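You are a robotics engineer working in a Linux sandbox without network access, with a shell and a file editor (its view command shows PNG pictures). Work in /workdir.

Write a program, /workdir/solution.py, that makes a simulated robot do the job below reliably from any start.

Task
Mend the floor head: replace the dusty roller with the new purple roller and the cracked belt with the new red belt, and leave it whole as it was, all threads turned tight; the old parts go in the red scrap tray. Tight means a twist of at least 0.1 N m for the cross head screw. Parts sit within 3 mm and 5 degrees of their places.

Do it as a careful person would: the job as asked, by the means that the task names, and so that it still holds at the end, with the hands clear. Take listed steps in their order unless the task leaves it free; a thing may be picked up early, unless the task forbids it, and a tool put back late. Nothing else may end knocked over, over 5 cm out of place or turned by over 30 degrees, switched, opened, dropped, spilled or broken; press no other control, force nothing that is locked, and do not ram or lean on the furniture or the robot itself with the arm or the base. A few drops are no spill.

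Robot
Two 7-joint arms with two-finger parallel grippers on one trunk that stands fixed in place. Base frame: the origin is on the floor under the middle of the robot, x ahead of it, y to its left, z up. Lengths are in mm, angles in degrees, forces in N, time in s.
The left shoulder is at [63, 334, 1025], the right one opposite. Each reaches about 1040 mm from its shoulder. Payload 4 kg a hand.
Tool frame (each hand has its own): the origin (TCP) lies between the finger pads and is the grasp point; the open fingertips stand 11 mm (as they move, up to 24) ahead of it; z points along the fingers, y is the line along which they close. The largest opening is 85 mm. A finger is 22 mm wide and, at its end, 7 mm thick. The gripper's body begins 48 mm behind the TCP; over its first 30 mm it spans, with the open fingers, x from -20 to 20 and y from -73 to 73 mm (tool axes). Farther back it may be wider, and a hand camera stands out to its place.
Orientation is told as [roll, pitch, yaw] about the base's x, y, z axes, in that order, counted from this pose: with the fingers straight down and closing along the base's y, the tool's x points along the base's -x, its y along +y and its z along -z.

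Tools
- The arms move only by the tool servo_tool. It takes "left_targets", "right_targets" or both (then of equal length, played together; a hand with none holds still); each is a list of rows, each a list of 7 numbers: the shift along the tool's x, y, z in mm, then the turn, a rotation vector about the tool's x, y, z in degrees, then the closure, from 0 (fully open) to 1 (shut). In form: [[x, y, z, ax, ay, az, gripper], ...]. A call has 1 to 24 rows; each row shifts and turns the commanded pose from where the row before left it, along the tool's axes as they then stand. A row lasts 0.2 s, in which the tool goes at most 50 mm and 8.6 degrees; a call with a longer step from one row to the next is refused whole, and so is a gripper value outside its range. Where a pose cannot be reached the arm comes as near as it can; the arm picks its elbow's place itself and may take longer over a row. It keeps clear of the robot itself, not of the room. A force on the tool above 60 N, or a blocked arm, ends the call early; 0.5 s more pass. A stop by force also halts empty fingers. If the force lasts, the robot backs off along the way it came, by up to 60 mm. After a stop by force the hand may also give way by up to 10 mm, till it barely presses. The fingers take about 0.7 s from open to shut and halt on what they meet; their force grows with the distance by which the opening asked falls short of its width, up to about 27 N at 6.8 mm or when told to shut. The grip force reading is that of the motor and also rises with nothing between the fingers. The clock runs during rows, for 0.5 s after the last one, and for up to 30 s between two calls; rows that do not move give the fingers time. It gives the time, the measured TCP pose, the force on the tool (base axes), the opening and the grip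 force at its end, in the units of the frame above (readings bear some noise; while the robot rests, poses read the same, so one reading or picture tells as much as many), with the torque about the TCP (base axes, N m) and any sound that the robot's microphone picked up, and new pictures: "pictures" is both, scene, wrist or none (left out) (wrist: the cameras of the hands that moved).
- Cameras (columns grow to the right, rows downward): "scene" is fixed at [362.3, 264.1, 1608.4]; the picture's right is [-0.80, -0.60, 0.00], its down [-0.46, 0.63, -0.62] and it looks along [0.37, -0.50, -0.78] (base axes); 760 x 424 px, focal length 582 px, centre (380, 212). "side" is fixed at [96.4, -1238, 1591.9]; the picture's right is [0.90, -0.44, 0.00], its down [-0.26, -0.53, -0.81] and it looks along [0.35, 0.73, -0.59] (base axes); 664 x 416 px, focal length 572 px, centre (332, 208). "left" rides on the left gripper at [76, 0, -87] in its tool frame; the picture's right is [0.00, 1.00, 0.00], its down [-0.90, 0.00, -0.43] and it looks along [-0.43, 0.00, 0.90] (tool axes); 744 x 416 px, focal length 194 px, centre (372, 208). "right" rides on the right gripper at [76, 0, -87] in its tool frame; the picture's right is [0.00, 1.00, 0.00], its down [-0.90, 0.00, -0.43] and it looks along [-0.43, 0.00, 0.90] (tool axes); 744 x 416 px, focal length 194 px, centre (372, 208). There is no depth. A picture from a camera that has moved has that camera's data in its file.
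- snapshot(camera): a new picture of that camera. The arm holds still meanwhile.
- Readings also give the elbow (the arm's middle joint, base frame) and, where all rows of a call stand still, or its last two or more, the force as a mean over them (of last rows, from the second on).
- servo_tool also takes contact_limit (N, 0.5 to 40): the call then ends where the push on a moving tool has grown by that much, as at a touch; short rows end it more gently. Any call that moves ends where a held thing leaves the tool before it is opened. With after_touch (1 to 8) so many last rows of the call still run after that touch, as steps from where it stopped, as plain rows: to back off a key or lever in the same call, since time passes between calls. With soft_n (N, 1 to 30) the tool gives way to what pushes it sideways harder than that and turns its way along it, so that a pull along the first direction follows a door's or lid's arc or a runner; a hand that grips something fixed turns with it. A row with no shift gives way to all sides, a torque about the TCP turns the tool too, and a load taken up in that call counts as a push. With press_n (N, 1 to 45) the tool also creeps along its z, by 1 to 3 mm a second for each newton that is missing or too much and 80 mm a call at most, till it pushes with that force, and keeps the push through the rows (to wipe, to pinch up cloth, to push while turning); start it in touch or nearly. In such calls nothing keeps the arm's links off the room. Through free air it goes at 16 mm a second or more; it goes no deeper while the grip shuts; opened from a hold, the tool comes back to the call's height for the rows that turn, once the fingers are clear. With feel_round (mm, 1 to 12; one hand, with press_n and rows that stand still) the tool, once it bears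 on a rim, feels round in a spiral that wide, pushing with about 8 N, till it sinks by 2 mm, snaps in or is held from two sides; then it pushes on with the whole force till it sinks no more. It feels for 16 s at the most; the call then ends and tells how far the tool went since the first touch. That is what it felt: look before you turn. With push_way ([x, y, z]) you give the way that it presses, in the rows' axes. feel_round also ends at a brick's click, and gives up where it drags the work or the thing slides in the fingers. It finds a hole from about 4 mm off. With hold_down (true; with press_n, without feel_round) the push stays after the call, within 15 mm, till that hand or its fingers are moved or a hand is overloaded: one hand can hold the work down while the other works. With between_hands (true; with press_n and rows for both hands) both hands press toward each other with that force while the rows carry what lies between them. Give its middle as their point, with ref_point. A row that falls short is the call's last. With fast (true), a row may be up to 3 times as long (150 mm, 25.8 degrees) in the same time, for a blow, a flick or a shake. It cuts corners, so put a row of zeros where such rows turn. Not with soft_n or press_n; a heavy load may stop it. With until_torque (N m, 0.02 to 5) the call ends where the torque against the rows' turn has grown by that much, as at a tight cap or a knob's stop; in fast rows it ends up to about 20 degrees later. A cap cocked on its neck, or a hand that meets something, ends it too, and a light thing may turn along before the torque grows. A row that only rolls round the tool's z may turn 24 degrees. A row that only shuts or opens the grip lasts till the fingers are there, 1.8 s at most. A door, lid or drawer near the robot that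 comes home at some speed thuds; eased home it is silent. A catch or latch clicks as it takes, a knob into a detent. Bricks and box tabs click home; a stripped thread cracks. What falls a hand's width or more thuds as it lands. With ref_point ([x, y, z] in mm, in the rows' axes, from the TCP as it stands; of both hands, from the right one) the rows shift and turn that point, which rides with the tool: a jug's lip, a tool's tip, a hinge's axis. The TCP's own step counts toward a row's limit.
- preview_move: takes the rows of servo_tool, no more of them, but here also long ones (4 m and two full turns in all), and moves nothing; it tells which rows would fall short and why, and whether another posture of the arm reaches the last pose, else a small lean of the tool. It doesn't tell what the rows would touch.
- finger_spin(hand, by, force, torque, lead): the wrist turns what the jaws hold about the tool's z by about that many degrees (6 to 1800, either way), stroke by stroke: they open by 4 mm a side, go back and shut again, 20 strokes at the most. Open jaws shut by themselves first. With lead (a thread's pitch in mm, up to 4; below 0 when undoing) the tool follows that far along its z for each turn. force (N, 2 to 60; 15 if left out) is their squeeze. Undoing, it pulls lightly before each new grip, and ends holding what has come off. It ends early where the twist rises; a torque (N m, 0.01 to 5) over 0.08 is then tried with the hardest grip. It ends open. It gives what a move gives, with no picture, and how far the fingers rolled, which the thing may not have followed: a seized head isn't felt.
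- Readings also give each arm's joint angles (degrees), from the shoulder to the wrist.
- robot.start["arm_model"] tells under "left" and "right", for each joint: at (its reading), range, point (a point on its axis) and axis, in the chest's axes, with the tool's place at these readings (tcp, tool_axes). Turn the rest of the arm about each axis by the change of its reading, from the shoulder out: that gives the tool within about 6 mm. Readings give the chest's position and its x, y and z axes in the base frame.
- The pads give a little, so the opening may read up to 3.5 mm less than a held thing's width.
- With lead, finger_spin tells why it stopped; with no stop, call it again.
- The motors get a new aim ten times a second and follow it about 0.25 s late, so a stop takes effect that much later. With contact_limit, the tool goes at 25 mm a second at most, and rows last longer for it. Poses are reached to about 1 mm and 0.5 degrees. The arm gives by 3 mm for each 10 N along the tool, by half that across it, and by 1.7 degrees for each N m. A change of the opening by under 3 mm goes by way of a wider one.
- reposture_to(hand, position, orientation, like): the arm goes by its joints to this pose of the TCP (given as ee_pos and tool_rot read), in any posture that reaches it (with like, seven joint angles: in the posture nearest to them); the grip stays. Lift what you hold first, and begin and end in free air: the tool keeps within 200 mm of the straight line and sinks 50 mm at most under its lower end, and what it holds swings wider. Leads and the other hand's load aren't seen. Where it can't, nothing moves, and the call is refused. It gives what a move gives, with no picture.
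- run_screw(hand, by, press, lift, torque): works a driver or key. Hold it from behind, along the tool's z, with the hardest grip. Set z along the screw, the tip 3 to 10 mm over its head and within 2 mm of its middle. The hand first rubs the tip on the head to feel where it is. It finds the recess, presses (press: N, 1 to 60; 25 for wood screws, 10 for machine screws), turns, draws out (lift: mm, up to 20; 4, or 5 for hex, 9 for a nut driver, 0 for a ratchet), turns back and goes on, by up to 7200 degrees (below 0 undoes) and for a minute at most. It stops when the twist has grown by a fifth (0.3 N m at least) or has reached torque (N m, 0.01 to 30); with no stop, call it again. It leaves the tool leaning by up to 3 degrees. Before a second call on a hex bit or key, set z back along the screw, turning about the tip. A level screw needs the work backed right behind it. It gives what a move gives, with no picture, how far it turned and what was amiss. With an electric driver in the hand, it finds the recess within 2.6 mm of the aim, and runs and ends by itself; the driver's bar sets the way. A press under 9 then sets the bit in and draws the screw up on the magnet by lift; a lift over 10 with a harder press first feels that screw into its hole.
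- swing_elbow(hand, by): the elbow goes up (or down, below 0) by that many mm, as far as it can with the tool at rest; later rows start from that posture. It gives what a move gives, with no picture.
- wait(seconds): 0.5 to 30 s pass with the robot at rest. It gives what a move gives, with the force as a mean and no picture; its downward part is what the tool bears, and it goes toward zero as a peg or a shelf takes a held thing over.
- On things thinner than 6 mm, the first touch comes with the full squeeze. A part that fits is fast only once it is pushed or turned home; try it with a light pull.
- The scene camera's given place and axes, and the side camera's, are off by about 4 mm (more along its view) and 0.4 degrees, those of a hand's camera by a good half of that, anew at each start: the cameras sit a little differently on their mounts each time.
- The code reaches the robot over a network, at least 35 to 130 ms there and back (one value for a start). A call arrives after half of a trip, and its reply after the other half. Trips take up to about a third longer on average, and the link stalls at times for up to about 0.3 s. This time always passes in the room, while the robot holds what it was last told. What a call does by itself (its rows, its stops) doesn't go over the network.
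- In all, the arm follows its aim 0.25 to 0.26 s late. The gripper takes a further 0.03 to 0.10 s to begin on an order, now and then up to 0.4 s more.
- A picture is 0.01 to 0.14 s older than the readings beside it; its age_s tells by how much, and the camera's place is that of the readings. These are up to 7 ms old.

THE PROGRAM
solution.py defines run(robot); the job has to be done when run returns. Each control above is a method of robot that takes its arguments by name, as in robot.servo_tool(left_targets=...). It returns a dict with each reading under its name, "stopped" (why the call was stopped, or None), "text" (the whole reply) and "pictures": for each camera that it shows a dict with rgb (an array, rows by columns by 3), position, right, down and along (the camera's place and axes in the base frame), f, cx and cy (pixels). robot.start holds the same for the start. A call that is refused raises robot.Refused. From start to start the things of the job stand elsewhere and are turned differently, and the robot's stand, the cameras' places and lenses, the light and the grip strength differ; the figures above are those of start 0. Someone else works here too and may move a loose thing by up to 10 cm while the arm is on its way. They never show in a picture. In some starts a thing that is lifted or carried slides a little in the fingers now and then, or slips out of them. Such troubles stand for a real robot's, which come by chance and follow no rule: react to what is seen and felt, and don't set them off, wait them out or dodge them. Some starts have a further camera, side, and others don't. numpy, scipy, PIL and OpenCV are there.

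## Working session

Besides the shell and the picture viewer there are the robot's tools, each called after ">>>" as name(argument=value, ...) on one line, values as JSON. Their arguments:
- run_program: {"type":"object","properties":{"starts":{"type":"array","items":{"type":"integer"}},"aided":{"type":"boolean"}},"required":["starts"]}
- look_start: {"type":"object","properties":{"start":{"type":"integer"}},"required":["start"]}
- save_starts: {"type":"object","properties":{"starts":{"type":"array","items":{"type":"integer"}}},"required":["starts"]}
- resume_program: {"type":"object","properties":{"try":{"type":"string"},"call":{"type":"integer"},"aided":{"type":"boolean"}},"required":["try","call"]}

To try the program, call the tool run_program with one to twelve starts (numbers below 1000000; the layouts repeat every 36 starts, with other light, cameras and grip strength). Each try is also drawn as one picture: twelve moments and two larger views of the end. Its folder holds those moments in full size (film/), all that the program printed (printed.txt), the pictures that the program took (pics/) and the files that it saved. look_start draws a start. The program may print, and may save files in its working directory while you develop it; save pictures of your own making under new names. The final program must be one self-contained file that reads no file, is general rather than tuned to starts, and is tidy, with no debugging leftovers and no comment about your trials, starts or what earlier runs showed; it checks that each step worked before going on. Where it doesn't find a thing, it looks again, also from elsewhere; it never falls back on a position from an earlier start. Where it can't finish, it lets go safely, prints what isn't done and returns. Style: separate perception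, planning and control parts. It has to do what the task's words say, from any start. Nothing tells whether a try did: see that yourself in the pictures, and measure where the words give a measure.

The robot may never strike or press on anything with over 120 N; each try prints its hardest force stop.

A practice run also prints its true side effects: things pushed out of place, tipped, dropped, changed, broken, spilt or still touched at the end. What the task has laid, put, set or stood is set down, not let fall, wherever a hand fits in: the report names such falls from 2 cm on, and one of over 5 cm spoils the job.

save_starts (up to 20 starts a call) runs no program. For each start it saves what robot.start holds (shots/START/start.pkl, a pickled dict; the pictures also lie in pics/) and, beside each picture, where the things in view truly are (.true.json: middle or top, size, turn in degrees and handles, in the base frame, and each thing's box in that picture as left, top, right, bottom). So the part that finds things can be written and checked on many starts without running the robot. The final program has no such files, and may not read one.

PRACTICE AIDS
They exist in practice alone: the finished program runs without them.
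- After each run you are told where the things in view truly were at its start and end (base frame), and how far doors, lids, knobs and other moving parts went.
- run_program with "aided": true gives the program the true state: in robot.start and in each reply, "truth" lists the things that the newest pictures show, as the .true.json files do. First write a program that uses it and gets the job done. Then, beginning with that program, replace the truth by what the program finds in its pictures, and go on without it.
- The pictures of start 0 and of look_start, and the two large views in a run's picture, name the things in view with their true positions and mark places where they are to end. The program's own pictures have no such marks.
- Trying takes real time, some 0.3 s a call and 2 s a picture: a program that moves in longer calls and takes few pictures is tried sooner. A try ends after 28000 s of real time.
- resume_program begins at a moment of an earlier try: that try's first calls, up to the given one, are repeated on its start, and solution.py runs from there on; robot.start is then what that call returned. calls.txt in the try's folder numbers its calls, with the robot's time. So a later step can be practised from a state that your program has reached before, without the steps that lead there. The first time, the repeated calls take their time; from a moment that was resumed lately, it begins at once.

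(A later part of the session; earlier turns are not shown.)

```bash
cd /workdir && cat src/b_shapes.py; cat dv.py; cat t26.py
```

```text
# ======================================================================================
# Shapes of the things, each in its own frame
# ======================================================================================

Box = namedtuple("Box", "pose half")
Patch = namedtuple("Patch", "colour parts")
# colour gives a thing away, shape is its coloured patches, screens are its parts that may hide them,
# solids stand for it in clearance checks and rests are the poses in which it can lie on a level.
Kind = namedtuple("Kind", "name colour shape screens solids rests")


def box(x, y, z, frame=np.eye(4)):
    low, high = np.sort([x, y, z]).T
    return Box(frame @ shift(*(low + high) / 2), (high - low) / 2)


def moved(boxes, pose):
    return [Box(pose @ solid.pose, solid.half) for solid in boxes]


def corners(solid):
    return apply(solid.pose, np.array(list(itertools.product((-1, 1), repeat=3))) * solid.half)


def rounded(half_x, half_y, radius, z):
    """The corners of an upright prism with rounded edges."""
    angles = np.radians(np.arange(7.5, 360, 15))
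    ring = np.c_[np.cos(angles), np.sin(angles)]
    ring = np.sign(ring) * [half_x - radius, half_y - radius] + radius * ring
    return np.array([[*point, height] for height in z for point in ring])


FULL_OPENING = 85.0
FINGERTIP = 24.0
CAMERA_ON_HAND = np.array([76.0, 0.0, -87.0])


def hand_boxes(opening):
    """The hand in its tool frame; the fingers come first."""
    half, back = opening / 2, 13 * (opening / FULL_OPENING) ** 3
    knuckle = np.array([half + 20, -16 - back])
    link = np.array([62, -65]) - knuckle
    boxes = []
    for side in (turn(), turn(z=180)):
        boxes += [box((-11, 11), (half, half + 7), (18 - back, FINGERTIP - back), side),
                  box((-11, 11), (half, half + 13), (-12 - back, 18 - back), side),
                  box((-19, 19), (half, half + 23), (-50, -12 - back), side),
                  box((-15, 15), (0, norm(link)), (-22, 4),
                      side @ shift(0, *knuckle) @ turn(x=np.degrees(np.arctan2(link[1], link[0]))))]
    return boxes + [box((-18, 18), (-45, 45), (-90, -54)), box((-37, 37), (-45, 45), (-90, -65)),
                    box((-45, 45), (-45, 45), (-330, -90)),
                    box((-62, -40), (-18, 18), (-120, -85)), box((45, 100), (-25, 25), (-125, -85)),
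                    box((35, 80), (-45, 45), (-175, -125))]


def belt_segments():
    """The belt round its two pulleys: the small one is at +x, and y runs along their axes."""
    sections = []
    for middle, radius, angles in ((-28.3, 15.7, np.linspace(84, 276, 9)), (35.3, 9.0, np.linspace(-84, 84, 6))):
        sections += [[[middle + r * np.cos(angle), y, r * np.sin(angle)]
                      for r in (radius - BELT_THICKNESS, radius) for y in (-BELT_WIDTH / 2, BELT_WIDTH / 2)]
                     for angle in np.radians(angles)]
    return [np.array(a + b) for a, b in zip(sections, sections[1:] + sections[:1])]


def bristle_tufts(row):
    """The tufts of one of the roller's three V-shaped rows: white, yellow, green."""
    along = np.arange(-78.0, 79, 6)
    angles = np.radians(58.5 + 120 * row - 1.5 * np.abs(along))
    return np.c_[15.5 * np.sin(angles), along, 15.5 * np.cos(angles)]


# The head's frame lies in the middle of the housing's top; its y points to the belt, its x to the wheels.
HEAD_HEIGHT = 60.0
PLATE_SEAT = shift(30.5, -3, 0)
PLATE_REST = shift(66, -18, 6) @ PLATE_SEAT @ turn(y=-1)
COVER_SEAT = shift(0, 124.6, 0)
ROLLER_SEAT = shift(-38, 2.2, -20)
# A roller whose pulley end has not found its slot and lies on top of it.
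ROLLER_PERCH = ROLLER_SEAT @ shift(y=-92) @ turn(x=8) @ shift(y=92)
BELT_SEAT = shift(-9.5, 119, -20)
SCREW_HEADS = np.array([[8.0, -86, 8], [56, -72, 8], [56, 63, 8], [8, 80, 8]])
DRIVER_TIP = np.array([0.0, 0.0, -136.0])
BIT_POINT = 1.4
DRIVER_BAR = np.array([0.0, 0.0, -34.0])
ROLLER_MIDDLE = np.array([0.0, 13.0, 0.0])
ROLLER_WIDTH = 37.0
BELT_WIDTH = 9.0
BELT_THICKNESS = 3.1
COVER_HANDLE = box((-19, 19), (-4.5, 6.5), (0, 13.8))
COVER_TILTS = [shift(z=40), shift(z=18) @ turn(x=-90), shift(z=21) @ turn(x=90)]
WHEELS = [box((-22, 22), (-7, 7), (-9, 9), shift(90, y, -16) @ turn(y=angle))
          for y in (-60, 60) for angle in (0, 45, 90, 135)]
OPEN_HEAD_WALLS = [box((-14, 68), (-100, 101), (-60, -1)), box((-68, -62), (-100, 101), (-60, -1))]

PLATE = Kind(
    "sole plate", "red",
    [Patch("red", [corners(box((-42.4, -39.5), (-78.4, 90.6), (5.1, 7)))])],
    [box((-8.5, 8.5), (-23.5, 23.5), (0, 17.5))],
    [box((-99, 38), (-97, 113), (-6, 9)), box((-8, 8), (-23, 23), (0, 17))],
    [shift(z=HEAD_HEIGHT)])
COVER = Kind(
    "belt cover", "yellow",
    [Patch("yellowish", [corners(solid) for solid in (
        COVER_HANDLE, box((-67.7, 67.7), (-20.3, 18.1), (0, 2.5)), box((-67.7, 67.7), (15.6, 18.1), (-40, 2.5)),
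        box((-67.7, -65.2), (-21.3, 18.1), (-40, 2.5)), box((65.2, 67.7), (-21.3, 18.1), (-40, 2.5)))])],
    [],
    [box((-68, 68), (-23, 18), (-40, 3)), COVER_HANDLE],
    [shift(z=40), shift(z=HEAD_HEIGHT)])
HEAD = Kind(
    "floor head", "yellow",
    [Patch("yellowish", [apply(COVER_SEAT, corners(solid))
                         for solid in (box((-67.7, 67.7), (-20.3, 18.1), (-42.4, 2.5)), COVER_HANDLE)]),
     Patch("red", [apply(PLATE_SEAT, part) for part in PLATE.shape[0].parts])],
    [box((-69, 69), (-101, 104), (-50, 1)), box((-9, 9), (90, 113), (0, 8)), box((-69, 69), (95, 104), (0, 5)),
     *moved(PLATE.screens, PLATE_SEAT)],
    [box((-68, 68), (-100, 101), (-60, 0)), box((-56, 50), (101, 126), (-60, -6)),
     box((68, 98), (-53, 53), (-40, -5)), box((68, 140), (-20, 20), (-45, -5)),
     box((-77, 122), (-111, 150), (-75, -51)), *WHEELS],
    [shift(z=HEAD_HEIGHT)])
ROLLER = Kind(
    "new roller", "purple",
    [Patch("purple", [apply(turn(x=90), rounded(12, 12, 12, (-84.6, 84.6)))])],
    [],
    [box((-17, 17), (-97, 123), (-17, 17))],
    [shift(z=20) @ turn(z=90)])
BELT = Kind(
    "new belt", "red",
    [Patch("red", belt_segments())],
    [],
    [box((-44, 44), (-4.5, 4.5), (-14, 14))],
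    [shift(z=4.5) @ turn(x=90), shift(z=12.4) @ turn(y=6.3), shift(z=21)])
DRIVER = Kind(
    "screwdriver", "red",
    [Patch("red", [np.vstack([rounded(20, 20.3, 5.4, (-20, 81)), rounded(17, 17.3, 2, (-23, 84))])])],
    [],
    [box((-21, 21), (-21, 21), (-48, 84)), box((-3, 3), (-3, 3), (-136, -48))],
    [shift(z=142)])
DRIVER_STAND = box((-35, 35), (-50, 50), (-142, -72))
# The old parts have no telling colour; they show as what has changed since an earlier picture.
OLD_ROLLER = ROLLER._replace(name="dusty roller", colour="changed",
                             shape=[Patch("changed", [apply(turn(x=90), rounded(14, 14, 14, (-123, 97)))])])
OLD_BELT = BELT._replace(name="cracked belt", colour="changed", shape=[Patch("changed", belt_segments())])
TRAY = Kind(
    "scrap tray", "red",
    [Patch("red", [np.vstack([rounded(127.5, 55, 8, (24,)), rounded(124.5, 52, 8, (0,))])])],
    [],
    [box((-128, 128), (-55, 55), (0, 24))],
    [shift()])


import pickle, numpy as np, cv2
from PIL import Image
def loadv(s,run='031'): return pickle.load(open(f'/workdir/runs/{run}_start{s}/views.pkl','rb'))
def save(ims,cols,sc=1,name='m'):
    ims=[cv2.resize(i,None,fx=sc,fy=sc,interpolation=cv2.INTER_CUBIC if sc>1 else cv2.INTER_AREA) if sc!=1 else i for i in ims]
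    w=max(i.shape[1] for i in ims);h=max(i.shape[0] for i in ims)
    W=Image.new('RGB',(w*cols,h*((len(ims)+cols-1)//cols)))
    for i,im in enumerate(ims): W.paste(Image.fromarray(im),(w*(i%cols),h*(i//cols)))
    W.save('/workdir/pics/'+name+'.png')
import glob
def src(*letters):
    return ''.join(open(glob.glob('/workdir/src/%s_*.py'%l)[0]).read() for l in letters)
class FH:
    def __init__(s): s.mount_fix=np.eye(4); s.base_fix=np.eye(4); s.pose=np.eye(4)
def mkviews(G,s,run='031'):
    V=loadv(s,run); H={'left':FH(),'right':FH()}; out={}
    for k,v in V.items():
        bl=[G['Box'](b.pose,b.half+2) for side,(T,w) in v['hands'].items() for b in G['moved'](G['hand_boxes'](w)[:(10 if side==v['side'] else None)],T)]
        out[k]=G['View'](v['pic'],H[v['side']],bl); out[k].raw=v['pic']['rgb']; out[k].truth=v['truth']; out[k].tool=v['hands'][v['side']][0]
    return out
def tru(V,n):
    for v in V.values():
        for t in v.truth:
            if t['name']==n: return t
def overlay(G,v,shape,pose,blockers=(),sc=3,pad=25,crop=True):
    im=cv2.resize(v.raw,None,fx=sc,fy=sc,interpolation=cv2.INTER_CUBIC); allp=[]
    for p in shape:
        P,N=G['outline'](v,p.parts,pose,blockers)
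        if not len(P): continue
        uv=v.project(G['apply'](pose,P)); e=G['edge_offsets'](v,p.colour,uv,N,3); allp.append(uv)
        for q,ee in zip(uv,e): cv2.circle(im,tuple(np.int32(np.round(((q+.5)*sc-.5)))),1 if sc>=3 else 0,(0,255,0) if abs(ee)<.6 else (0,255,255) if abs(ee)<1.2 else (255,255,255) if ee==ee else (0,0,255),-1)
    if not crop or not allp: return im if not crop else im[:10,:10]
    a=np.concatenate(allp); lo=np.maximum(a.min(0)-pad,0).astype(int)*sc; hi=(a.max(0)+pad).astype(int)*sc
    return im[lo[1]:hi[1],lo[0]:hi[0]]
np.set_printoptions(precision=2,suppress=True,linewidth=170)
def calib(G,s):
    V=mkviews(G,s); t=tru(V,'grey sole plate')['centre']; H={}
    for pre in ('','l_'): H[pre]=G['fit']([v for k,v in V.items() if k[:-1] in (pre+'s',pre+'c')],G['HEAD'],G['shift'](t[0],t[1]-5,780),[20,20,20,0,0,5],calibrate=True).pose
    return V,H
import json
def oldview(G,run,name,hand,w):
    d=json.load(open(f'/workdir/runs/{run}_start26/{name}.json')); d['rgb']=np.array(Image.open(f'/workdir/runs/{run}_start26/{name}.png').convert('RGB'))
    t=G['turn']; T=G['shift'](*d['tcp'])@t(z=d['rot'][2])@t(y=d['rot'][1])@t(x=d['rot'][0])@G['DOWN']
    v=G['View'](d,hand,[G['Box'](b.pose,b.half+2) for b in G['moved'](G['hand_boxes'](w)[:10],T)]); v.raw=d['rgb']; v.truth=d['truth']; v.tool=T; return v
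def runviews(G,run):
    d=glob.glob(f'/workdir/runs/{run}*')[0] if not glob.glob(f'/workdir/runs/{run}') else f'/workdir/runs/{run}'; f=open(d+'/views.pkl','rb'); out=[]
    while True:
        try: r=pickle.load(f)
        except EOFError: return out
        h=FH(); h.mount_fix=r['mount']; h.base_fix=r['base']; p=dict(r['pic'],rgb=cv2.imread(d+'/v%03d.png'%len(out))[...,::-1].copy())
        v=G['View'](p,h,[G['Box'](*b) for b in r['blockers']]); v.raw=p['rgb']; v.truth=r['truth']; v.r=r; v.tool=r['right']; out.append(v)
def wire(G,v,boxes,sc=2):
    im=cv2.resize(v.raw,None,fx=sc,fy=sc,interpolation=cv2.INTER_CUBIC)
    for b in boxes:
        uv=np.int32((v.project(G['corners'](b))+.5)*sc)
        for i in range(8):
            for k in (1,2,4):
                if not i&k: cv2.line(im,tuple(map(int,uv[i])),tuple(map(int,uv[i|k])),(0,255,0),1)
    return im
def bench(G,run,k):
    B=pickle.load(open(f'/workdir/runs/{run}/state{k}.pkl','rb'))['B']; K={k.name:k for k in list(G.values()) if isinstance(k,G['Kind'])}
    b=G['Bench'](B['head']); vars(b).update(B,things={n:(K[n],p) for n,p in B['things'].items()},fixtures=[G['Box'](*x) for x in B['fixtures']]); return b
def plan(G,b,extra=()):
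    im=cv2.resize(np.uint8(np.dstack([np.where(b.room>0,220,90)]*3)),None,fx=3,fy=3,interpolation=cv2.INTER_NEAREST)
    for s,c in [(s,(0,0,255)) for s in b.solids()]+[(s,(255,0,0)) for s in extra]:
        p=(G['apply'](np.linalg.inv(b.head),G['corners'](s))[:,:2]-G['MAP_CORNER'])[:,::-1]; cv2.polylines(im,[cv2.convexHull(np.int32(p))],True,c,1)
    return im
from dv import *
import warnings; warnings.simplefilter('ignore')
G={'note':lambda *a:None}; exec(src(*'abcdef'),G); globals().update({k:v for k,v in G.items() if k not in('bench',)})
b=bench(G,'105_start428',1); b.note(PLATE,b.head@PLATE_REST); b.note(COVER,shift(644,-38,760))
for x,y,yaw in ((-94,8,0),(-99,8,0),(-104,8,0),(-110,8,7),(-133,7,0),(-172,0,180),(-96,-40,180)):
  for roll in (-35,-12,15,40):
    pose=b.head@shift(x,y,-41.5)@turn(z=yaw)@turn(y=roll); b.note(ROLLER,pose)
    R=b.ranked(ROLLER,pose,roller_grasps(pose))[:3]
    print(x,y,yaw,roll,[ 'lean %.0f pitch %.0f y %.0f op %d gap %.1f'%(np.degrees(np.arcsin(-(pose@g.tool)[0,2])),np.degrees(np.arcsin(g.tool[1,2])),g.tool[1,3],g.opening,b.clearance(approach(pose@g.tool,g.opening),ROLLER)) for g in R])
```

```bash
cd /workdir && sed -n 1,470p src/f_job.py
```

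```text
# ======================================================================================
# Handling: looking, picking up and setting down
# ======================================================================================

REST = {"left": shift(430, 400, 1050) @ turn(z=90) @ DOWN, "right": shift(500, -480, 1050) @ turn(z=20) @ DOWN}
REST_JOINTS = {"left": [8, 12, 4, 92, -1, 76, 87], "right": [10, 25, 45, 80, -18, 82, -125]}
SURVEYS = [[shift(x, y, 1010) @ turn(y=-6) @ turn(z=yaw) @ DOWN for x, y, yaw in stops] for stops in (
    ((640, -500, 5), (640, -280, 10), (620, -70, 20)),
    ((560, -30, 30), (700, -200, 20), (700, -420, 10), (560, -620, 5)))]
# Yaw, lean about x, lean about y and distance of the views that tie each camera to its hand.
CALIBRATION = {
    "right": ((10, 0, 0, 165), (90, 0, -28, 185), (180, -25, 0, 180), (180, 30, 0, 180), (270, 0, 0, 175)),
    "left": ((0, -20, -30, 200), (90, -35, 0, 180), (180, 0, -25, 190), (240, -25, -25, 205))}
MEETING = shift(-50, 180, 110)
STAGES = {"left": shift(-70, 235, 140), "right": shift(0, 136, 140)}
WAY_TO_TRAY = ((-70, -270), (10, -150), (-80, -50), (10, 60), (-70, 150))
HOVER = 40.0
PLATE_LIFT = 11.0
ATTEMPTS = 7
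TIGHT = 0.16
SCREW_SEARCH = ((0, 0), (0, 0), (1.3, 0), (-1.3, 0), (0, 1.2), (0, -1.2))
STAND_SEARCH = ((0, 0), (0, 0), (0, 1.5), (1.5, 0), (-1.5, 0), (0, -1.5), (3.5, 0), (-3.5, 0), (0, 3), (0, -3))
ROLLER_WIGGLES = ((1.0, 0), (1.5, 2), (1.5, -4), (2.0, 4), (2.5, -6), (2.5, 6))


class Handler:
    """The two hands at the bench."""

    def __init__(self, robot):
        self.link = Link(robot)
        self.left, self.right = Hand(self.link, "left"), Hand(self.link, "right")
        self.bench = None
        self.earlier_views = []

    def look(self, hand, at=None):
        """Take a picture with a hand's camera; at is a held thing that is meant to show in it."""
        blockers = []
        for each in (self.left, self.right):
            boxes = hand_boxes(each.width)[:10 if each is hand else None]
            if each.load and each.load.kind is not at:
                boxes += moved(each.load.kind.solids, each.load.grip)
            blockers += [Box(solid.pose, solid.half + 1.5) for solid in moved(boxes, each.pose)]
        return View(self.link.ask("snapshot", camera=hand.side)["pictures"][hand.side], hand, blockers)

    def travel(self, hand, goal):
        gently = {"pace": 25, "swing": 6} if hand.load else {}
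        hand.move(*self.bench.route(hand.side, hand.aim, goal, hand.body()), **gently)

    def can_travel(self, hand, goal, *further):
        """Whether a hand gets to a goal and on through further poses, with some turn of the wrist to spare."""
        route = [*self.bench.route(hand.side, hand.aim, goal, hand.body()), *further]
        return hand.reaches(*route, route[-1] @ turn(z=10), route[-1] @ turn(z=-10))

    def withdraw(self, hand):
        """Take a hand to its rest, and its arm back into the usual posture if the wrist has flipped over."""
        with suppress(FellShort):
            self.travel(hand, REST[hand.side])
        if np.abs(hand.reading("joint angles") - REST_JOINTS[hand.side]).max() > 70:
            hand.reposture(REST[hand.side], REST_JOINTS[hand.side])

    def survey(self, stops):
        views = []
        for stop in stops:
            self.right.move(raised("right", self.right.aim, stop[2, 3]), stop,
                            opening=None if self.right.load else FULL_OPENING)
            views.append(self.look(self.right))
        return views

    def look_down_on(self, points):
        hand, views = self.right, []
        for point in points:
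            self.travel(hand, self.bench.vantage(point, hand.body() + hand_boxes(FULL_OPENING)))
            hand.spread(FULL_OPENING)
            views.append(self.look(hand))
        return views

    def look_at(self, pose, all_round=False):
        """Look at a place from two sides, or from four."""
        asides = [(0, y, 0) for y in sorted((-55, 55), key=lambda y: abs(pose[1, 3] + y - self.right.aim[1, 3]))]
        if all_round:
            asides = [(0, 80, 0), (-80, 0, 0), (0, -80, 0), (110, 0, 0)]
        return self.look_down_on(place(pose) + asides)

    def look_for_changes(self):
        """Take the pictures of the way to the tray once more."""
        hand, views = self.right, []
        for earlier in self.earlier_views:
            self.travel(hand, earlier.tool)
            hand.spread(FULL_OPENING)
            views.append(self.look(hand))
            views[-1].compare(earlier, self.bench.table + HEAD_HEIGHT / 2)
        return views

    def spot(self, kind, views):
        """Note where the views show a thing; tell whether they do."""
        bench = self.bench
        found = locate(views, kind, bench.table, bench.screens(kind), bench.pose(kind), kind.name in bench.fallen)
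        if found is not None:
            self.bench.note(kind, found)
        return found is not None

    def find(self, kind):
        """Look for a thing where it was last seen, then over the whole bench, then from elsewhere."""
        def look_closely():
            views = self.look_at(self.bench.pose(kind), all_round=kind is BELT or kind.name in self.bench.fallen)
            if kind is BELT:
                self.bench.map_table(views, place(self.bench.pose(kind)), 90)
            return self.spot(kind, views)

        last = self.bench.pose(kind)
        if kind.colour == "changed":
            seen = self.spot(kind, self.look_for_changes())
        else:
            seen = last is not None and look_closely() or any(self.spot(kind, self.survey(stops)) for stops in SURVEYS)
            if seen and (last is None or apart(last, self.bench.pose(kind))[0] > 80):
                look_closely()
        if not seen:
            raise Setback(f"the {kind.name} is not to be seen")
        return self.bench.pose(kind)

    def has_moved(self, kind):
        """Whether the right hand, now that it has come near, sees a thing no longer where it was."""
        bench = self.bench
        return not still_there(self.look(self.right), kind, bench.pose(kind), bench.table, bench.solids(kind))

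    def take(self, kind, grasps):
        """Shut the right hand on a thing that was just found."""
        hand, pose = self.right, self.bench.pose(kind)
        for grasp in self.bench.ranked(kind, pose, grasps(pose))[:60]:
            target = pose @ grasp.tool
            start, *way_in = (eased("right", target @ shift(z=-back)) for back in (75, 45, 28, 0))
            if hand.reaches(start, target):
                break
        else:
            raise Setback(f"the {kind.name} is out of reach")
        hand.spread(grasp.opening)
        self.travel(hand, start)
        if kind.name not in self.bench.fallen and self.has_moved(kind):
            raise Setback(f"the {kind.name} is no longer where it was")
        if hand.home_in(*way_in, pace=5, touch=3):
            short = apart(hand.pose, target)[0]
            hand.move(hand.aim @ shift(z=-1), settle=0)
            if short > (12 if kind is PLATE else 9):
                self.bench.failed_grasps.append(target)
                raise Setback(f"something is in the way of the {kind.name}")
        self.bench.failed_grasps.append(target)
        hand.grip(kind, pose, grasp.width)
        self.bench.failed_grasps.pop()
        x, _, z = place(inv(target) @ hand.pose)
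        hand.load_pose = hand.pose @ inv(grasp.tool @ canted(-grasp.cant) @ shift(x, 0, z))
        self.bench.forget(kind)

    def lift(self, hand, height):
        start = hand.aim
        if hand.shove(z=height, pace=4, touch=12):
            name = hand.load.kind.name
            hand.move(start, pace=3, touch=15)
            self.let_go(hand)
            raise Stuck(f"the {name} is stuck")

    def gauge(self, holder, watcher=None):
        """Measure how a hand's load sits in its fingers."""
        kind = holder.load.kind
        found = in_fingers(self.look(watcher or holder, kind), holder)
        if found.share < 0.3:
            raise Setback(f"the {kind.name} does not sit right in the fingers")
        holder.load_pose = found.pose

    def let_go(self, hand, gap=14, back=45):
        """Open the fingers and draw them back from their load."""
        self.bench.note(hand.load.kind, hand.load_pose)
        hand.release(hand.width + gap)
        hand.move(eased(hand.side, hand.aim @ shift(z=-back)), pace=12)

    def set_down_here(self, hand):
        hand.shove(z=self.bench.table - hand.pose[2, 3], pace=2.5, touch=2)
        self.let_go(hand)

    def set_down(self, pose, gap, insist):
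        """Lower the right hand's load till it stands and let go; tell whether there was a clear place under it."""
        hand, target, kind = self.right, self.right.holding_at(pose), self.right.load.kind
        self.travel(hand, shift(z=HOVER) @ target)
        touched = hand.move(shift(z=-10 - 30 * insist) @ target, pace=3, touch=2)
        as_planned = abs(hand.pose[2, 3] - target[2, 3]) < 15
        if not (touched and (as_planned or insist)):
            hand.shove(z=30)
            return False
        self.let_go(hand, gap)
        if not as_planned:
            self.bench.fallen.add(kind.name)
        return True

    def within_reach(self, poses):
        """Those of the first few poses to which the right hand can bring its load."""
        hand = self.right
        return (pose for pose in itertools.islice(poses, 40) if self.can_travel(hand, hand.holding_at(pose)))

    def set_down_at_one_of(self, poses, gap=14):
        """If the load touches down out of turn at a second place too, it only sits askew in the fingers."""
        refused = []
        elsewhere = (pose for pose in poses if all(np.hypot(*apart(pose, other)) > 50 for other in refused))
        for pose in self.within_reach(elsewhere):
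            if self.set_down(pose, gap, insist=bool(refused)):
                return
            refused.append(pose)
        raise Setback(f"there is no room for the {self.right.load.kind.name}")

    def park(self):
        """Leave the right hand's load on the table, after a look at what lies there. The plate stays on the head."""
        kind, grip, _ = self.right.load
        if kind is PLATE:
            self.set_down_here(self.right)
            return
        for other in self.bench.beside_head():
            self.spot(other, self.look_at(self.bench.pose(other)))
        self.set_down_at_one_of(self.bench.parking(kind, grip))

    def pick_up(self, kind, grasps, height):
        """Find a thing and lift it with the right hand, unless that holds it already."""
        if not self.right.load:
            self.find(kind)
            self.take(kind, grasps)
            self.lift(self.right, height)

    def recover(self):
        """After a setback: note what was lost and free empty hands."""
        self.link.act("wait", seconds=1)
        for hand in (self.left, self.right):
            if hand.lost_load:
                self.bench.note_fall(hand.load.kind, hand.load_pose)
                hand.load = None
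            if not hand.load and apart(hand.aim, REST[hand.side])[0] > 20:
                hand.release(hand.width + 8 * (hand.closure == 1))
                with suppress(Setback):
                    hand.move(eased(hand.side, hand.aim @ shift(z=-50)), pace=5, touch=15)
        if not self.left.load and self.bench:
            self.withdraw(self.left)


# ======================================================================================
# The job
# ======================================================================================

class Job(Handler):
    """The steps of the repair. Each one can be begun anew after a setback."""

    def __init__(self, robot):
        super().__init__(robot)
        self.driver_home = None
        self.driving_in = False
        self.tight = [True] * len(SCREW_HEADS)
        self.old_roller_places = itertools.cycle((ROLLER_SEAT, ROLLER_PERCH))

    def calibrate(self, hand, head, views=()):
        """Look at the head from several sides and fit it together with the camera's mount."""
        views, focus = list(views), apply(head, (-5, 68, 4))
        for yaw, lean_x, lean_y, reach in CALIBRATION[hand.side]:
            tool = (shift(*focus) @ turn(lean_x, lean_y) @ turn(z=yaw) @ DOWN
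                    @ shift(*-CAMERA_ON_HAND) @ shift(z=-reach))
            if not overreach(hand.side, tool):
                self.travel(hand, tool)
                views.append(self.look(hand))
        found = fit(views, HEAD, head, (20, 20, 20, 0, 0, 5), calibrate=True)
        if found.share < 0.6:
            raise Setback("the pictures of the floor head do not agree")
        return found.pose

    def size_up(self):
        """Find the head and the things about it, and tie both cameras to it."""
        for hand in (self.left, self.right):
            hand.reposture(REST[hand.side], REST_JOINTS[hand.side])
        views = []
        for stops in SURVEYS:
            views += self.survey(stops)
            found = search(views, HEAD, range(610, 860, 25))
            if convincing(found):
                break
        else:
            raise Setback("the floor head is not to be seen")
        self.bench = Bench(found.pose)
        self.spot(DRIVER, views)
        self.bench = Bench(self.calibrate(self.right, found.pose, views))
        self.bench.map_table(views, place(self.bench.head), np.inf)
        self.bench.note(PLATE, self.bench.head @ PLATE_SEAT)
        self.bench.note(COVER, self.bench.head @ COVER_SEAT)
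        for kind in (DRIVER, TRAY, ROLLER, BELT):
            self.spot(kind, views)
        if self.bench.pose(DRIVER) is None:
            self.find(DRIVER)
        self.bench.fixtures += moved([DRIVER_STAND], self.bench.pose(DRIVER))
        self.withdraw(self.right)
        fix = shift(*(place(self.bench.head) - place(self.calibrate(self.left, self.bench.head))))
        self.left.base_fix, self.left.aim = fix @ self.left.base_fix, fix @ self.left.aim
        self.withdraw(self.left)

    def make_room(self):
        """Lay the new belt aside if it lies where the sole plate is to rest."""
        if not self.right.load:
            self.find(BELT)
            if not self.bench.plate_would_bar_belt():
                return
            self.take(BELT, belt_grasps)
            self.lift(self.right, 45)
        self.park()

    # ---- screws

    def take_driver(self):
        if not self.right.load:
            self.find(DRIVER)
            self.take(DRIVER, driver_grasps)
            if self.driver_home is None:
                self.driver_home = self.right.load_pose
            self.lift(self.right, 90)

    def driver_at(self, point):
        """The tool pose that holds the driver upright with its tip at a point of the head's frame."""
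        return self.right.holding_at(self.bench.head @ shift(*(point - DRIVER_TIP)))

    def gauge_driver(self):
        """Measure how the driver sits in the fingers, again if it has swung; its bit shows best over the cover."""
        hand = self.right
        for x in (-62, -62, -35, -62, -90, -62):
            self.travel(hand, self.driver_at(apply(COVER_SEAT, (x, -2.5, 22))))
            before, pose = hand.load_pose, driver_in_fingers(self.look(hand, DRIVER), hand.load_pose)
            if pose is not None:
                hand.load_pose = pose
                if apart(before, pose)[1] < 3:
                    return
        raise Setback("the screwdriver's bit is not to be seen")

    def push_way_bar(self):
        """The left fingertips push the bar's green end in while the right hand holds the driver out to them."""
        self.gauge_driver()
        driver = self.bench.head @ shift(-65, 118, 216) @ turn(z=80)
        self.travel(self.right, self.right.holding_at(driver))
        bar = shift(*apply(self.right.load_pose, DRIVER_BAR)) @ attitude(driver)
        far, near, home = (bar @ shift(x=gap) @ turn(y=75) @ DOWN @ shift(z=-FINGERTIP) for gap in (130, 40, 5))
        self.left.move(far, near, opening=0)
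        self.left.move(home, pace=2, touch=4, settle=0)
        self.driving_in = "click" in self.link.reply["text"]
        self.left.move(far, REST["left"])
        if not self.driving_in:
            raise Setback("the driver's way bar did not click over")

    def set_bit(self, point):
        """Lower the bit onto a screw's head."""
        self.gauge_driver()
        above, *way_down = (self.driver_at(point + (0, 0, height)) for height in (14, 8, 3, -9))
        self.travel(self.right, above)
        self.right.home_in(*way_down, point=apply(self.right.load.grip, DRIVER_TIP), pace=2, touch=2)

    def bit_height(self):
        """The height of the bit's tip over the top of a tight screw."""
        return apply(inv(self.bench.head) @ self.right.load_pose, DRIVER_TIP)[2] - SCREW_HEADS[0, 2]

    def undo_screw(self, point, again):
        """Pressing runs the driver; a screw that comes out raises the bit. Tell whether the screw is loose."""
        self.set_bit(point)
        heights = []
        while len(heights) < 3 or heights[-1] - heights[-2] > 0.4:
            self.right.press(10, 7)
            heights.append(self.bit_height())
        note("heights", np.array(heights))
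        return heights[-1] - min(heights) > 2 or again and heights[-1] > 0.6

    def tighten_screw(self, point):
        """Run the screw in till the twist rises, which a slow turn of the hand watches for. Tell whether it did."""
        self.set_bit(point + (0, 0, 5))
        heights = [self.bit_height()]
        for rows in (8, 8, 24, 12):
            twisted = self.right.press(10, rows, swivel=-0.2, until_torque=TIGHT)
            heights.append(self.bit_height())
            note("heights", np.array(heights), twisted)
            if twisted and heights[-1] < 0.5:
                return True
            if len(heights) > 2 and heights[-2] - heights[-1] < 0.5 and not twisted:
                break
        return False

    def turn_screws(self, inward):
        self.take_driver()
        if inward and not self.driving_in:
            self.push_way_bar()
        for number, point in enumerate(SCREW_HEADS):
            for attempt, offset in enumerate(SCREW_SEARCH):
                if self.tight[number] != inward:
                    aim = point + (*offset, 0)
                    self.tight[number] = self.tighten_screw(aim) if inward else not self.undo_screw(aim, attempt > 0)
                    self.right.shove(z=24, pace=6)
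            if self.tight[number] != inward:
                raise Setback("a screw does not turn")

    def sink_driver(self, x, y):
        """Lower the bit into the stand's hole, giving way wherever it binds; tell whether it went all the way in."""
        hand = self.right

        def height():
            return hand.pose[2, 3] - target[2, 3]

        self.gauge_driver()
        target = hand.holding_at(self.driver_home @ shift(x, y))
        self.travel(hand, shift(z=85) @ target)
        hand.home_in(*(shift(z=z) @ target for z in (76, 69, 58, 46)),
                     point=apply(hand.load.grip, DRIVER_TIP), pace=3, touch=3)
        for way_past_rim in ({}, {"feel_round": 2}):
            if 50 < height() < 62:
                note("rim", height())
                hand.press(4, 6, **way_past_rim)
        heights = [50, height()]
        while 4 < heights[-1] < heights[-2] - 0.5:
            hand.move(shift(z=-2 - heights[-1]) @ hand.pose, pace=4, touch=2 * len(heights) + 1)
            heights.append(height())
        note("sink", np.array(heights))
        return heights[-1] < 10

    def return_driver(self):
        hand = self.right
        if not hand.holds(DRIVER):
            return
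        for offset in STAND_SEARCH:
            if self.sink_driver(*offset):
                self.let_go(hand, gap=30, back=70)
                self.withdraw(hand)
                return
            hand.shove(z=self.driver_home[2, 3] + 85 - hand.load_pose[2, 3], pace=8)
        raise Setback("the screwdriver does not go into its stand")

    # ---- taking apart

    def carry_plate(self, goal):
        """Bring the plate over a place. Its screws ride loose in it, so it is kept level and just clear of the head."""
        hand, head = self.right, self.bench.head
        if not hand.load:
            self.find(PLATE)
            self.take(PLATE, plate_grasps)
            hand.load_pose = shift(z=hand.pose[2, 3] - PLATE_HOLD - hand.load_pose[2, 3]) @ hand.load_pose
        self.lift(hand, head[2, 3] + PLATE_LIFT - hand.load_pose[2, 3])
        way = (head @ shift(z=PLATE_LIFT - stop[2, 3]) @ stop for stop in (shift(10, -18) @ PLATE_SEAT, goal))
        if hand.move(*map(hand.holding_at, way), pace=5, touch=4):
            self.park()
            raise Setback("the sole plate caught on something")

    def take_off_plate(self):
        """Rest the plate on the back of the head. If it does not come away, the screws are undone once more."""
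        if any(self.tight):
            self.turn_screws(inward=False)
        self.return_driver()
        try:
            self.carry_plate(PLATE_REST)
        except Stuck:
            self.tight = [True] * len(SCREW_HEADS)
            raise
        self.park()

    def fetch_cover(self, height):
        """Lift the cover by its handle. One that has fallen over is first stood up, a turn at a time."""
        for _ in range(4):
            self.pick_up(COVER, cover_grasps, height)
            if self.right.load.grip[2, 2] < -0.8:
                return
            self.park()
            if self.bench.pose(COVER)[2, 2] < 0.8:
                self.bench.fallen.add(COVER.name)
        raise Setback("the belt cover does not stand up")

    def take_off_cover(self):
        self.fetch_cover(55)
        self.park()
```

```bash
cd /workdir && sed -n 470,856p src/f_job.py
```

```text
    def eye_way_to_tray(self):
        """See where the tray is, and keep the pictures: an old part that falls on the way will show against them."""
        self.earlier_views = self.look_down_on(apply(self.bench.head, [(x, y, 0) for x, y in WAY_TO_TRAY]))
        if not self.spot(TRAY, self.earlier_views[:2]):
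            self.find(TRAY)

    def scrap(self, aside):
        """Lay the right hand's load in the tray, after a last look from above it."""
        hand, (kind, grip, _) = self.right, self.right.load

        def places():
            return self.bench.tray_places(kind, grip, aside, hand.load_pose)

        for pose in itertools.islice(self.within_reach(places()), 1):
            self.travel(hand, shift(z=HOVER) @ hand.holding_at(pose))
        if self.has_moved(TRAY):
            note("TRAY MOVED")
            self.find(TRAY)
        self.set_down_at_one_of(places(), gap=7)
        if kind.name in self.bench.fallen:
            raise Setback(f"the {kind.name} may not lie in the tray")

    def pull_off_belt(self):
        """Hook a fingertip into the narrow gap behind the old belt, pinch the belt and pull it off its pulleys."""
        hand, head = self.right, self.bench.head

        def fingertip_at(y, z, lean=0):
            return head @ shift(1, y, z) @ turn(x=-lean) @ shift(0, 8, FINGERTIP) @ turn(z=180) @ DOWN

        hand.spread(16)
        self.travel(hand, fingertip_at(112, 35, 25))
        hand.home_in(fingertip_at(112, 12, 25))
        hand.move(fingertip_at(112, -12, 25), pace=3, touch=4)
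        hand.move(fingertip_at(116, -12, 25), fingertip_at(116, -12), pace=2, swing=3, touch=15)
        hand.move(fingertip_at(116, -33), pace=3, touch=15)
        hand.move(fingertip_at(114, -33), opening=0)
        hand.grip(OLD_BELT, head @ shift(y=3) @ BELT_SEAT, BELT_WIDTH)
        hand.move(fingertip_at(128, -33), pace=2, touch=15)

    def scrap_belt(self):
        hand = self.right
        if not hand.load:
            if OLD_BELT.name in self.bench.fallen:
                self.find(OLD_BELT)
                if self.bench.in_tray(OLD_BELT):
                    return
                self.take(OLD_BELT, belt_grasps)
            else:
                self.eye_way_to_tray()
                self.pull_off_belt()
            self.lift(hand, 50)
        self.scrap(26)

    def take_roller(self, kind):
        """No fingers fit beside a roller in the head: the left hand raises it by its pulley for the right one."""
        left, right, head, pose = self.left, self.right, self.bench.head, self.bench.pose(kind)
        if not self.bench.in_channel(pose):
            self.take(kind, roller_grasps)
            return
        end = max(apply(inv(head) @ pose, ROLLER_MIDDLE + [(0, -105, 0), (0, 105, 0)]), key=lambda point: point[1])
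        pulley, lifted = (head @ shift(*point) @ turn(x=-35) @ turn(z=90) @ DOWN @ shift(z=-16)
                          for point in (end, (-38, end[1] - 4, 34)))
        middle = head @ shift(-38.5, 13, 7) @ turn(x=14)
        hold = middle @ turn(z=90) @ DOWN @ shift(z=-18)
        right.spread(45)
        self.travel(right, shift(y=-40) @ hold @ shift(z=-80))
        left.spread(42)
        self.travel(left, pulley @ shift(z=-60))
        left.home_in(pulley @ shift(z=-30), pulley, pace=4, touch=5)
        left.grip(kind, pose, 31)
        try:
            if left.move(shift(z=12) @ left.aim, lifted, pace=3, touch=25):
                raise Setback(f"the {kind.name} is jammed")
            right.move(hold @ shift(z=-60))
            right.home_in(hold @ shift(z=-30), hold, pace=4, touch=5)
            right.grip(kind, middle @ shift(y=end[1] - 131), ROLLER_WIDTH)
            self.bench.forget(kind)
        except Setback:
            right.move(hold @ shift(z=-60), opening=45)
            left.move(pulley, pace=3, touch=10)
            raise
        finally:
            left.release(45)
        left.move(left.aim @ shift(z=-70), pace=15)
        self.withdraw(left)

    def scrap_roller(self):
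        """A roller that has fallen back into the head hardly shows as a change; the fingers feel for its pulley."""
        if not self.right.load:
            if OLD_ROLLER.name not in self.bench.fallen:
                self.eye_way_to_tray()
            if not (OLD_ROLLER.name in self.bench.fallen and self.spot(OLD_ROLLER, self.look_for_changes())):
                self.bench.note(OLD_ROLLER, self.bench.head @ next(self.old_roller_places))
            if self.bench.in_tray(OLD_ROLLER):
                return
            self.take_roller(OLD_ROLLER)
            self.lift(self.right, 50)
        self.scrap(-18)

    # ---- putting together

    def off_seat(self, kind, seat):
        """How a part is seen to sit, as its pose in the frame of its place."""
        target = self.bench.head @ seat
        others = [solid for other, pose in self.bench.things.values()
                  if other.name not in (kind.name, ROLLER.name, BELT.name) for solid in moved(other.solids, pose)]
        found = fit(self.look_at(target), kind, target, (5, 5, 0, 0, 0, 3), others)
        note("seated", kind.name, place(inv(target) @ found.pose), rotvec(inv(target) @ found.pose), found[1:], _tru(kind))
        if not convincing(found):
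            raise Setback(f"the {kind.name} is not to be seen in its place")
        return inv(target) @ found.pose

    def press_home(self, kind, seat, spots):
        """Press on spots of a part with shut fingers and check that they lie as low as they should."""
        hand, target = self.right, self.bench.head @ seat
        hand.spread(0)
        for force in (5, 15):
            heights = []
            for spot in spots:
                top = target @ shift(*spot) @ turn(z=90) @ DOWN @ shift(z=-FINGERTIP)
                hand.move(shift(z=40) @ top)
                hand.move(shift(z=-8) @ top, pace=4, touch=force)
                heights.append(hand.pose[2, 3] - top[2, 3])
                hand.move(shift(z=40) @ top, settle=0)
            note("press heights", kind.name, np.array(heights))
            if max(np.abs(heights)) < 2.5:
                return
        raise Setback(f"the {kind.name} is not down in its place")

    def roller_sits_right(self):
        """Measure how the new roller sits in the fingers; tell whether that suits its slots."""
        hand = self.right
        self.gauge(hand)
        level, roll = unrolled(DOWN @ hand.load.grip)
        hand.load_pose = hand.pose @ DOWN @ level @ turn(y=np.clip(roll, -20, 20))
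        return fit_for_slots(hand.load.grip)

    def fetch_roller(self, above):
        """Bring the new roller over its place with its square ends level; each new grip lessens its roll."""
        hand = self.right
        for _ in range(4):
            if not hand.load:
                self.find(ROLLER)
                self.take_roller(ROLLER)
                self.lift(hand, 45)
            if self.roller_sits_right():
                self.travel(hand, hand.holding_at(above))
                if self.roller_sits_right():
                    return
            self.park()
        raise Setback("the new roller does not sit right in the fingers")

    def fit_roller(self):
        """Wiggle the roller's ends into their slots till the fingers meet the housing; it slides down from there."""
        hand, seat = self.right, self.bench.head @ ROLLER_SEAT

        def sunk():
            return hand.load_pose[2, 3] < seat[2, 3] + 24.5

        self.fetch_roller(shift(z=60) @ seat)
        hand.move(hand.holding_at(shift(z=50) @ seat), pace=8, swing=3)
        hand.home_in(*(hand.holding_at(seat @ shift(0, 0.3, height)) for height in (42, 34, 16)), pace=2, touch=1.5)
        for radius, roll in ROLLER_WIGGLES:
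            if not sunk():
                height = hand.load_pose[2, 3] - seat[2, 3]
                ring = [seat @ shift(radius * np.cos(angle), radius * np.sin(angle), height) @ turn(y=roll)
                        for angle in np.radians(range(0, 400, 40))]
                hand.push((0, 0, -1), 2.5, hand.path(tuple(map(hand.holding_at, ring)), 5, 5), soft_n=3)
                note("roller wiggle", place(inv(seat) @ hand.load_pose))
        hand.press(4, 8, soft_n=1)
        note("roller", place(inv(seat) @ hand.load_pose))
        if not sunk():
            hand.shove(z=25, pace=5)
            raise Setback("the new roller's ends missed their slots")
        self.let_go(hand, gap=3.3)
        self.bench.fallen.add(ROLLER.name)
        self.press_home(ROLLER, ROLLER_SEAT, [(0, y, ROLLER_WIDTH / 2) for y in (-62, 62)])
        self.bench.note(ROLLER, seat)

    def gauge_belt(self, holder):
        """A pinched belt shows its loop to its own hand's camera, one held by its faces only to the other hand's."""
        watcher, side = (self.left, 1) if holder is self.right else (self.right, -1)
        self.withdraw(watcher)
        self.travel(holder, self.bench.head @ STAGES[holder.side] @ turn(z=180) @ DOWN)
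        if holder.pinching:
            self.gauge(holder)
            return
        watcher.spread(40)
        self.travel(watcher, shift(*place(holder.load_pose)) @ attitude(self.bench.head) @ shift(50, 83 * side, -25)
                    @ turn(x=-55 * side) @ DOWN)
        self.gauge(holder, watcher)
        self.withdraw(watcher)

    def pass_belt(self, giver, taker, tools):
        """The taker shuts on the belt's faces in one of some tool poses, told in the belt's frame."""
        belt, giving_hand = giver.load_pose, moved(hand_boxes(giver.width + 12), giver.pose)
        for tool in self.bench.meetings([belt @ tool for tool in tools], giving_hand):
            if self.can_travel(taker, tool @ shift(z=-90), tool):
                break
        else:
            raise Setback("the hands cannot meet to pass the new belt")
        taker.spread(28)
        self.travel(taker, tool @ shift(z=-90))
        taker.move(tool @ shift(z=-45))
        if taker.home_in(tool, pace=5, touch=3):
            raise Setback("the fingers ran into the new belt")
        taker.grip(BELT, belt, BELT_WIDTH)
        giver.release(giver.width + 12)
        giver.move(giver.aim @ shift(z=-30), giver.aim @ shift(z=-130), pace=20)

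    def hand_belt_over(self):
        """The left hand takes the belt by the end that sticks out of the right hand."""
        grip = self.right.load.grip
        holds = belt_end_holds(1 if apply(inv(grip), (0, 0, 20))[0] < -5 else -1)
        yaw = 270 - heading(DOWN @ grip @ holds[0], axis=2)
        self.travel(self.right, self.bench.head @ MEETING @ turn(x=45) @ turn(z=yaw) @ DOWN)
        self.pass_belt(self.right, self.left, holds)

    def take_belt_back(self):
        """The right hand takes the belt by its middle, as it must to push it onto the pulleys."""
        left = self.left
        self.gauge_belt(left)
        yaw = 90 if left.load.grip[2, 0] < 0 else -90
        offer = left.holding_at(self.bench.head @ MEETING @ shift(y=30) @ turn(x=55) @ turn(z=yaw))
        offers = (offer @ turn(z=roll) for roll in (0, -20, 20, -40, 40))
        self.travel(left, next((tool for tool in offers if self.can_travel(left, tool)), offer))
        self.pass_belt(left, self.right, [shift(8, 0, -9.5) @ turn(z=180) @ DOWN @ shift(z=-FINGERTIP)])

    def fetch_belt(self, above):
        """Get the new belt into the right hand in a measured grip that suits the pulleys."""
        hand = self.right
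        if not self.left.load:
            self.pick_up(BELT, belt_grasps, 45)
        for _ in range(3):
            if self.left.load:
                self.take_belt_back()
            self.gauge_belt(hand)
            if hand.load.grip[2, 2] > 0 and not hand.pinching:
                hand.load_pose = hand.load_pose @ turn(x=180)
            if fit_for_pulleys(hand.load.grip) and hand.reaches(hand.holding_at(above)):
                return
            self.hand_belt_over()
        raise Setback("the new belt does not sit right in the fingers")

    def nudge_belt_home(self):
        """Till the belt is seen in its place, push on both its ends with shut fingertips."""
        hand, seat = self.right, self.bench.head @ BELT_SEAT
        fingers = turn(y=-18) @ turn(x=-35) @ turn(z=180) @ DOWN @ shift(0, -7, -FINGERTIP)
        depths = [1, 2, 3]
        while not in_place(self.off_seat(BELT, BELT_SEAT)):
            if not depths:
                raise Setback("the new belt is not in its place")
            gaps = 14, 7, -depths.pop(0)
            hand.spread(0)
            for x in (-51, 51, -51):
                beside, *way_in = (seat @ shift(x, BELT_WIDTH / 2 + gap) @ fingers for gap in gaps)
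                self.travel(hand, shift(z=45) @ beside)
                hand.home_in(beside, *way_in, pace=3, touch=3)
                hand.move(beside, shift(z=45) @ beside, pace=8)

    def fit_belt(self):
        """Lower the belt beside its pulleys and push it sideways onto them."""
        hand, seat = self.right, self.bench.head @ BELT_SEAT
        above, outward = seat @ shift(0, 17, 45), seat[:3, 1]
        self.fetch_belt(above)
        self.travel(hand, hand.holding_at(above))
        hand.move(hand.holding_at(seat @ shift(y=17)), pace=4, touch=4)
        hand.home_in(*(hand.holding_at(seat @ shift(0, y, 1)) for y in (15, 12.5, 5)), pace=1.5, touch=2)
        hand.push(-outward, 4, [hand.aim] * 4, feel_round=4)
        note("belt", place(inv(seat) @ hand.load_pose), rotvec(inv(seat) @ hand.load_pose))
        out = (inv(seat) @ hand.load_pose)[1, 3]
        if out > 2.5:
            hand.shove(*outward * (17 - out), pace=3)
            hand.shove(z=45, pace=5)
            raise Setback("the new belt does not go onto its pulleys")
        self.bench.note(BELT, hand.load_pose)
        hand.release(13.5)
        hand.shove(*outward * 2)
        hand.shove(z=50, pace=4)
        self.nudge_belt_home()

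    def settle(self, seat, way_down, spots):
        """Let the held part find its place under a light, yielding push, and check that it has."""
        hand, target, kind = self.right, self.bench.head @ seat, self.right.load.kind
        self.gauge(hand)
        tools = [hand.holding_at(target @ shift(0, y, z)) for y, z in way_down]
        hand.move(tools[0], swing=3)
        heights = [np.inf, way_down[0][1]]
        while 6 < heights[-1] < heights[-2] - 4:
            hand.home_in(*(tool for tool in tools[1:] if tool[2, 3] < hand.pose[2, 3] + 2), pace=3, touch=3)
            hand.press(8, 10, soft_n=1)
            note("put", place(inv(target) @ hand.load_pose))
            heights.append(hand.load_pose[2, 3] - target[2, 3])
        if heights[-1] > 6:
            hand.shove(z=tools[0][2, 3] - hand.pose[2, 3], pace=4)
            raise Setback(f"the {kind.name} did not go down into its place")
        self.let_go(hand)
        self.press_home(kind, seat, spots)
        if not in_place(self.off_seat(kind, seat)):
            raise Setback(f"the {kind.name} is not in its place")
        self.bench.note(kind, target)

    def put_on_cover(self):
        self.fetch_cover(30)
        self.travel(self.right, self.right.holding_at(self.bench.head @ COVER_SEAT @ shift(0, 3.5, 60)))
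        way_down = (3.5, 55), (3.5, 48), (3.5, 18), (0, 15), (0, 12), (0, -2)
        self.settle(COVER_SEAT, way_down, ((-50, 0, 2.5), (50, 0, 2.5)))

    def put_on_plate(self):
        self.carry_plate(PLATE_SEAT)
        self.settle(PLATE_SEAT, ((0, PLATE_LIFT), (0, 9), (0, 7), (0, -2)), ((0, -50, 5), (0, 50, 5)))

    def steps(self):
        return [
            ("find the floor head", self.size_up),
            ("make room behind it", self.make_room),
            ("undo the screws", lambda: self.turn_screws(inward=False)),
            ("take off the sole plate", self.take_off_plate),
            ("take off the belt cover", self.take_off_cover),
            ("scrap the cracked belt", self.scrap_belt),
            ("scrap the dusty roller", self.scrap_roller),
            ("fit the new roller", self.fit_roller),
            ("fit the new belt", self.fit_belt),
            ("put the belt cover back", self.put_on_cover),
            ("put the sole plate back", self.put_on_plate),
            ("tighten the screws", lambda: self.turn_screws(inward=True)),
            ("put the screwdriver back", self.return_driver),
            ("take the hands clear", lambda: self.withdraw(self.right))]

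    # ---- setbacks

    def lay_aside(self):
        """Put down what the right hand holds, so that it can be gripped afresh."""
        self.return_driver()
        if self.right.holds(PLATE, COVER, ROLLER, BELT):
            self.park()

    def attempt(self, step, attempts=ATTEMPTS):
        """Try a step till it works; if it never does, return the last setback."""
        trouble = None
        for count in range(attempts):
            try:
                if count:
                    self.recover()
                if count % 3 == 2:
                    self.lay_aside()
                step()
                return None
            except Setback as setback:
                trouble = setback
        return trouble

    def put_away(self):
        """Bring what the hands hold to its stand or to a free place on the table."""
        if self.left.holds(BELT) and not self.right.load:
            self.take_belt_back()
        self.return_driver()
        if self.right.load:
            self.park()

    def clear_hands(self):
        """Set down on the spot what is still held, and take the hands clear."""
        for hand in (self.left, self.right):
            if hand.load:
                self.set_down_here(hand)
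            self.withdraw(hand)

    def leave_off(self):
        if self.bench:
            self.attempt(self.put_away, attempts=2)
            self.attempt(self.clear_hands, attempts=2)


def run(robot):
    job = Job(robot)
    steps_left = job.steps()
    while steps_left:
        trouble = job.attempt(steps_left[0][1])
        if trouble:
            job.leave_off()
            print(f"Stopped because {trouble}. Not done: {'; '.join(name for name, _ in steps_left)}.")
            return
        steps_left.pop(0)
    print("The floor head is mended.")
```

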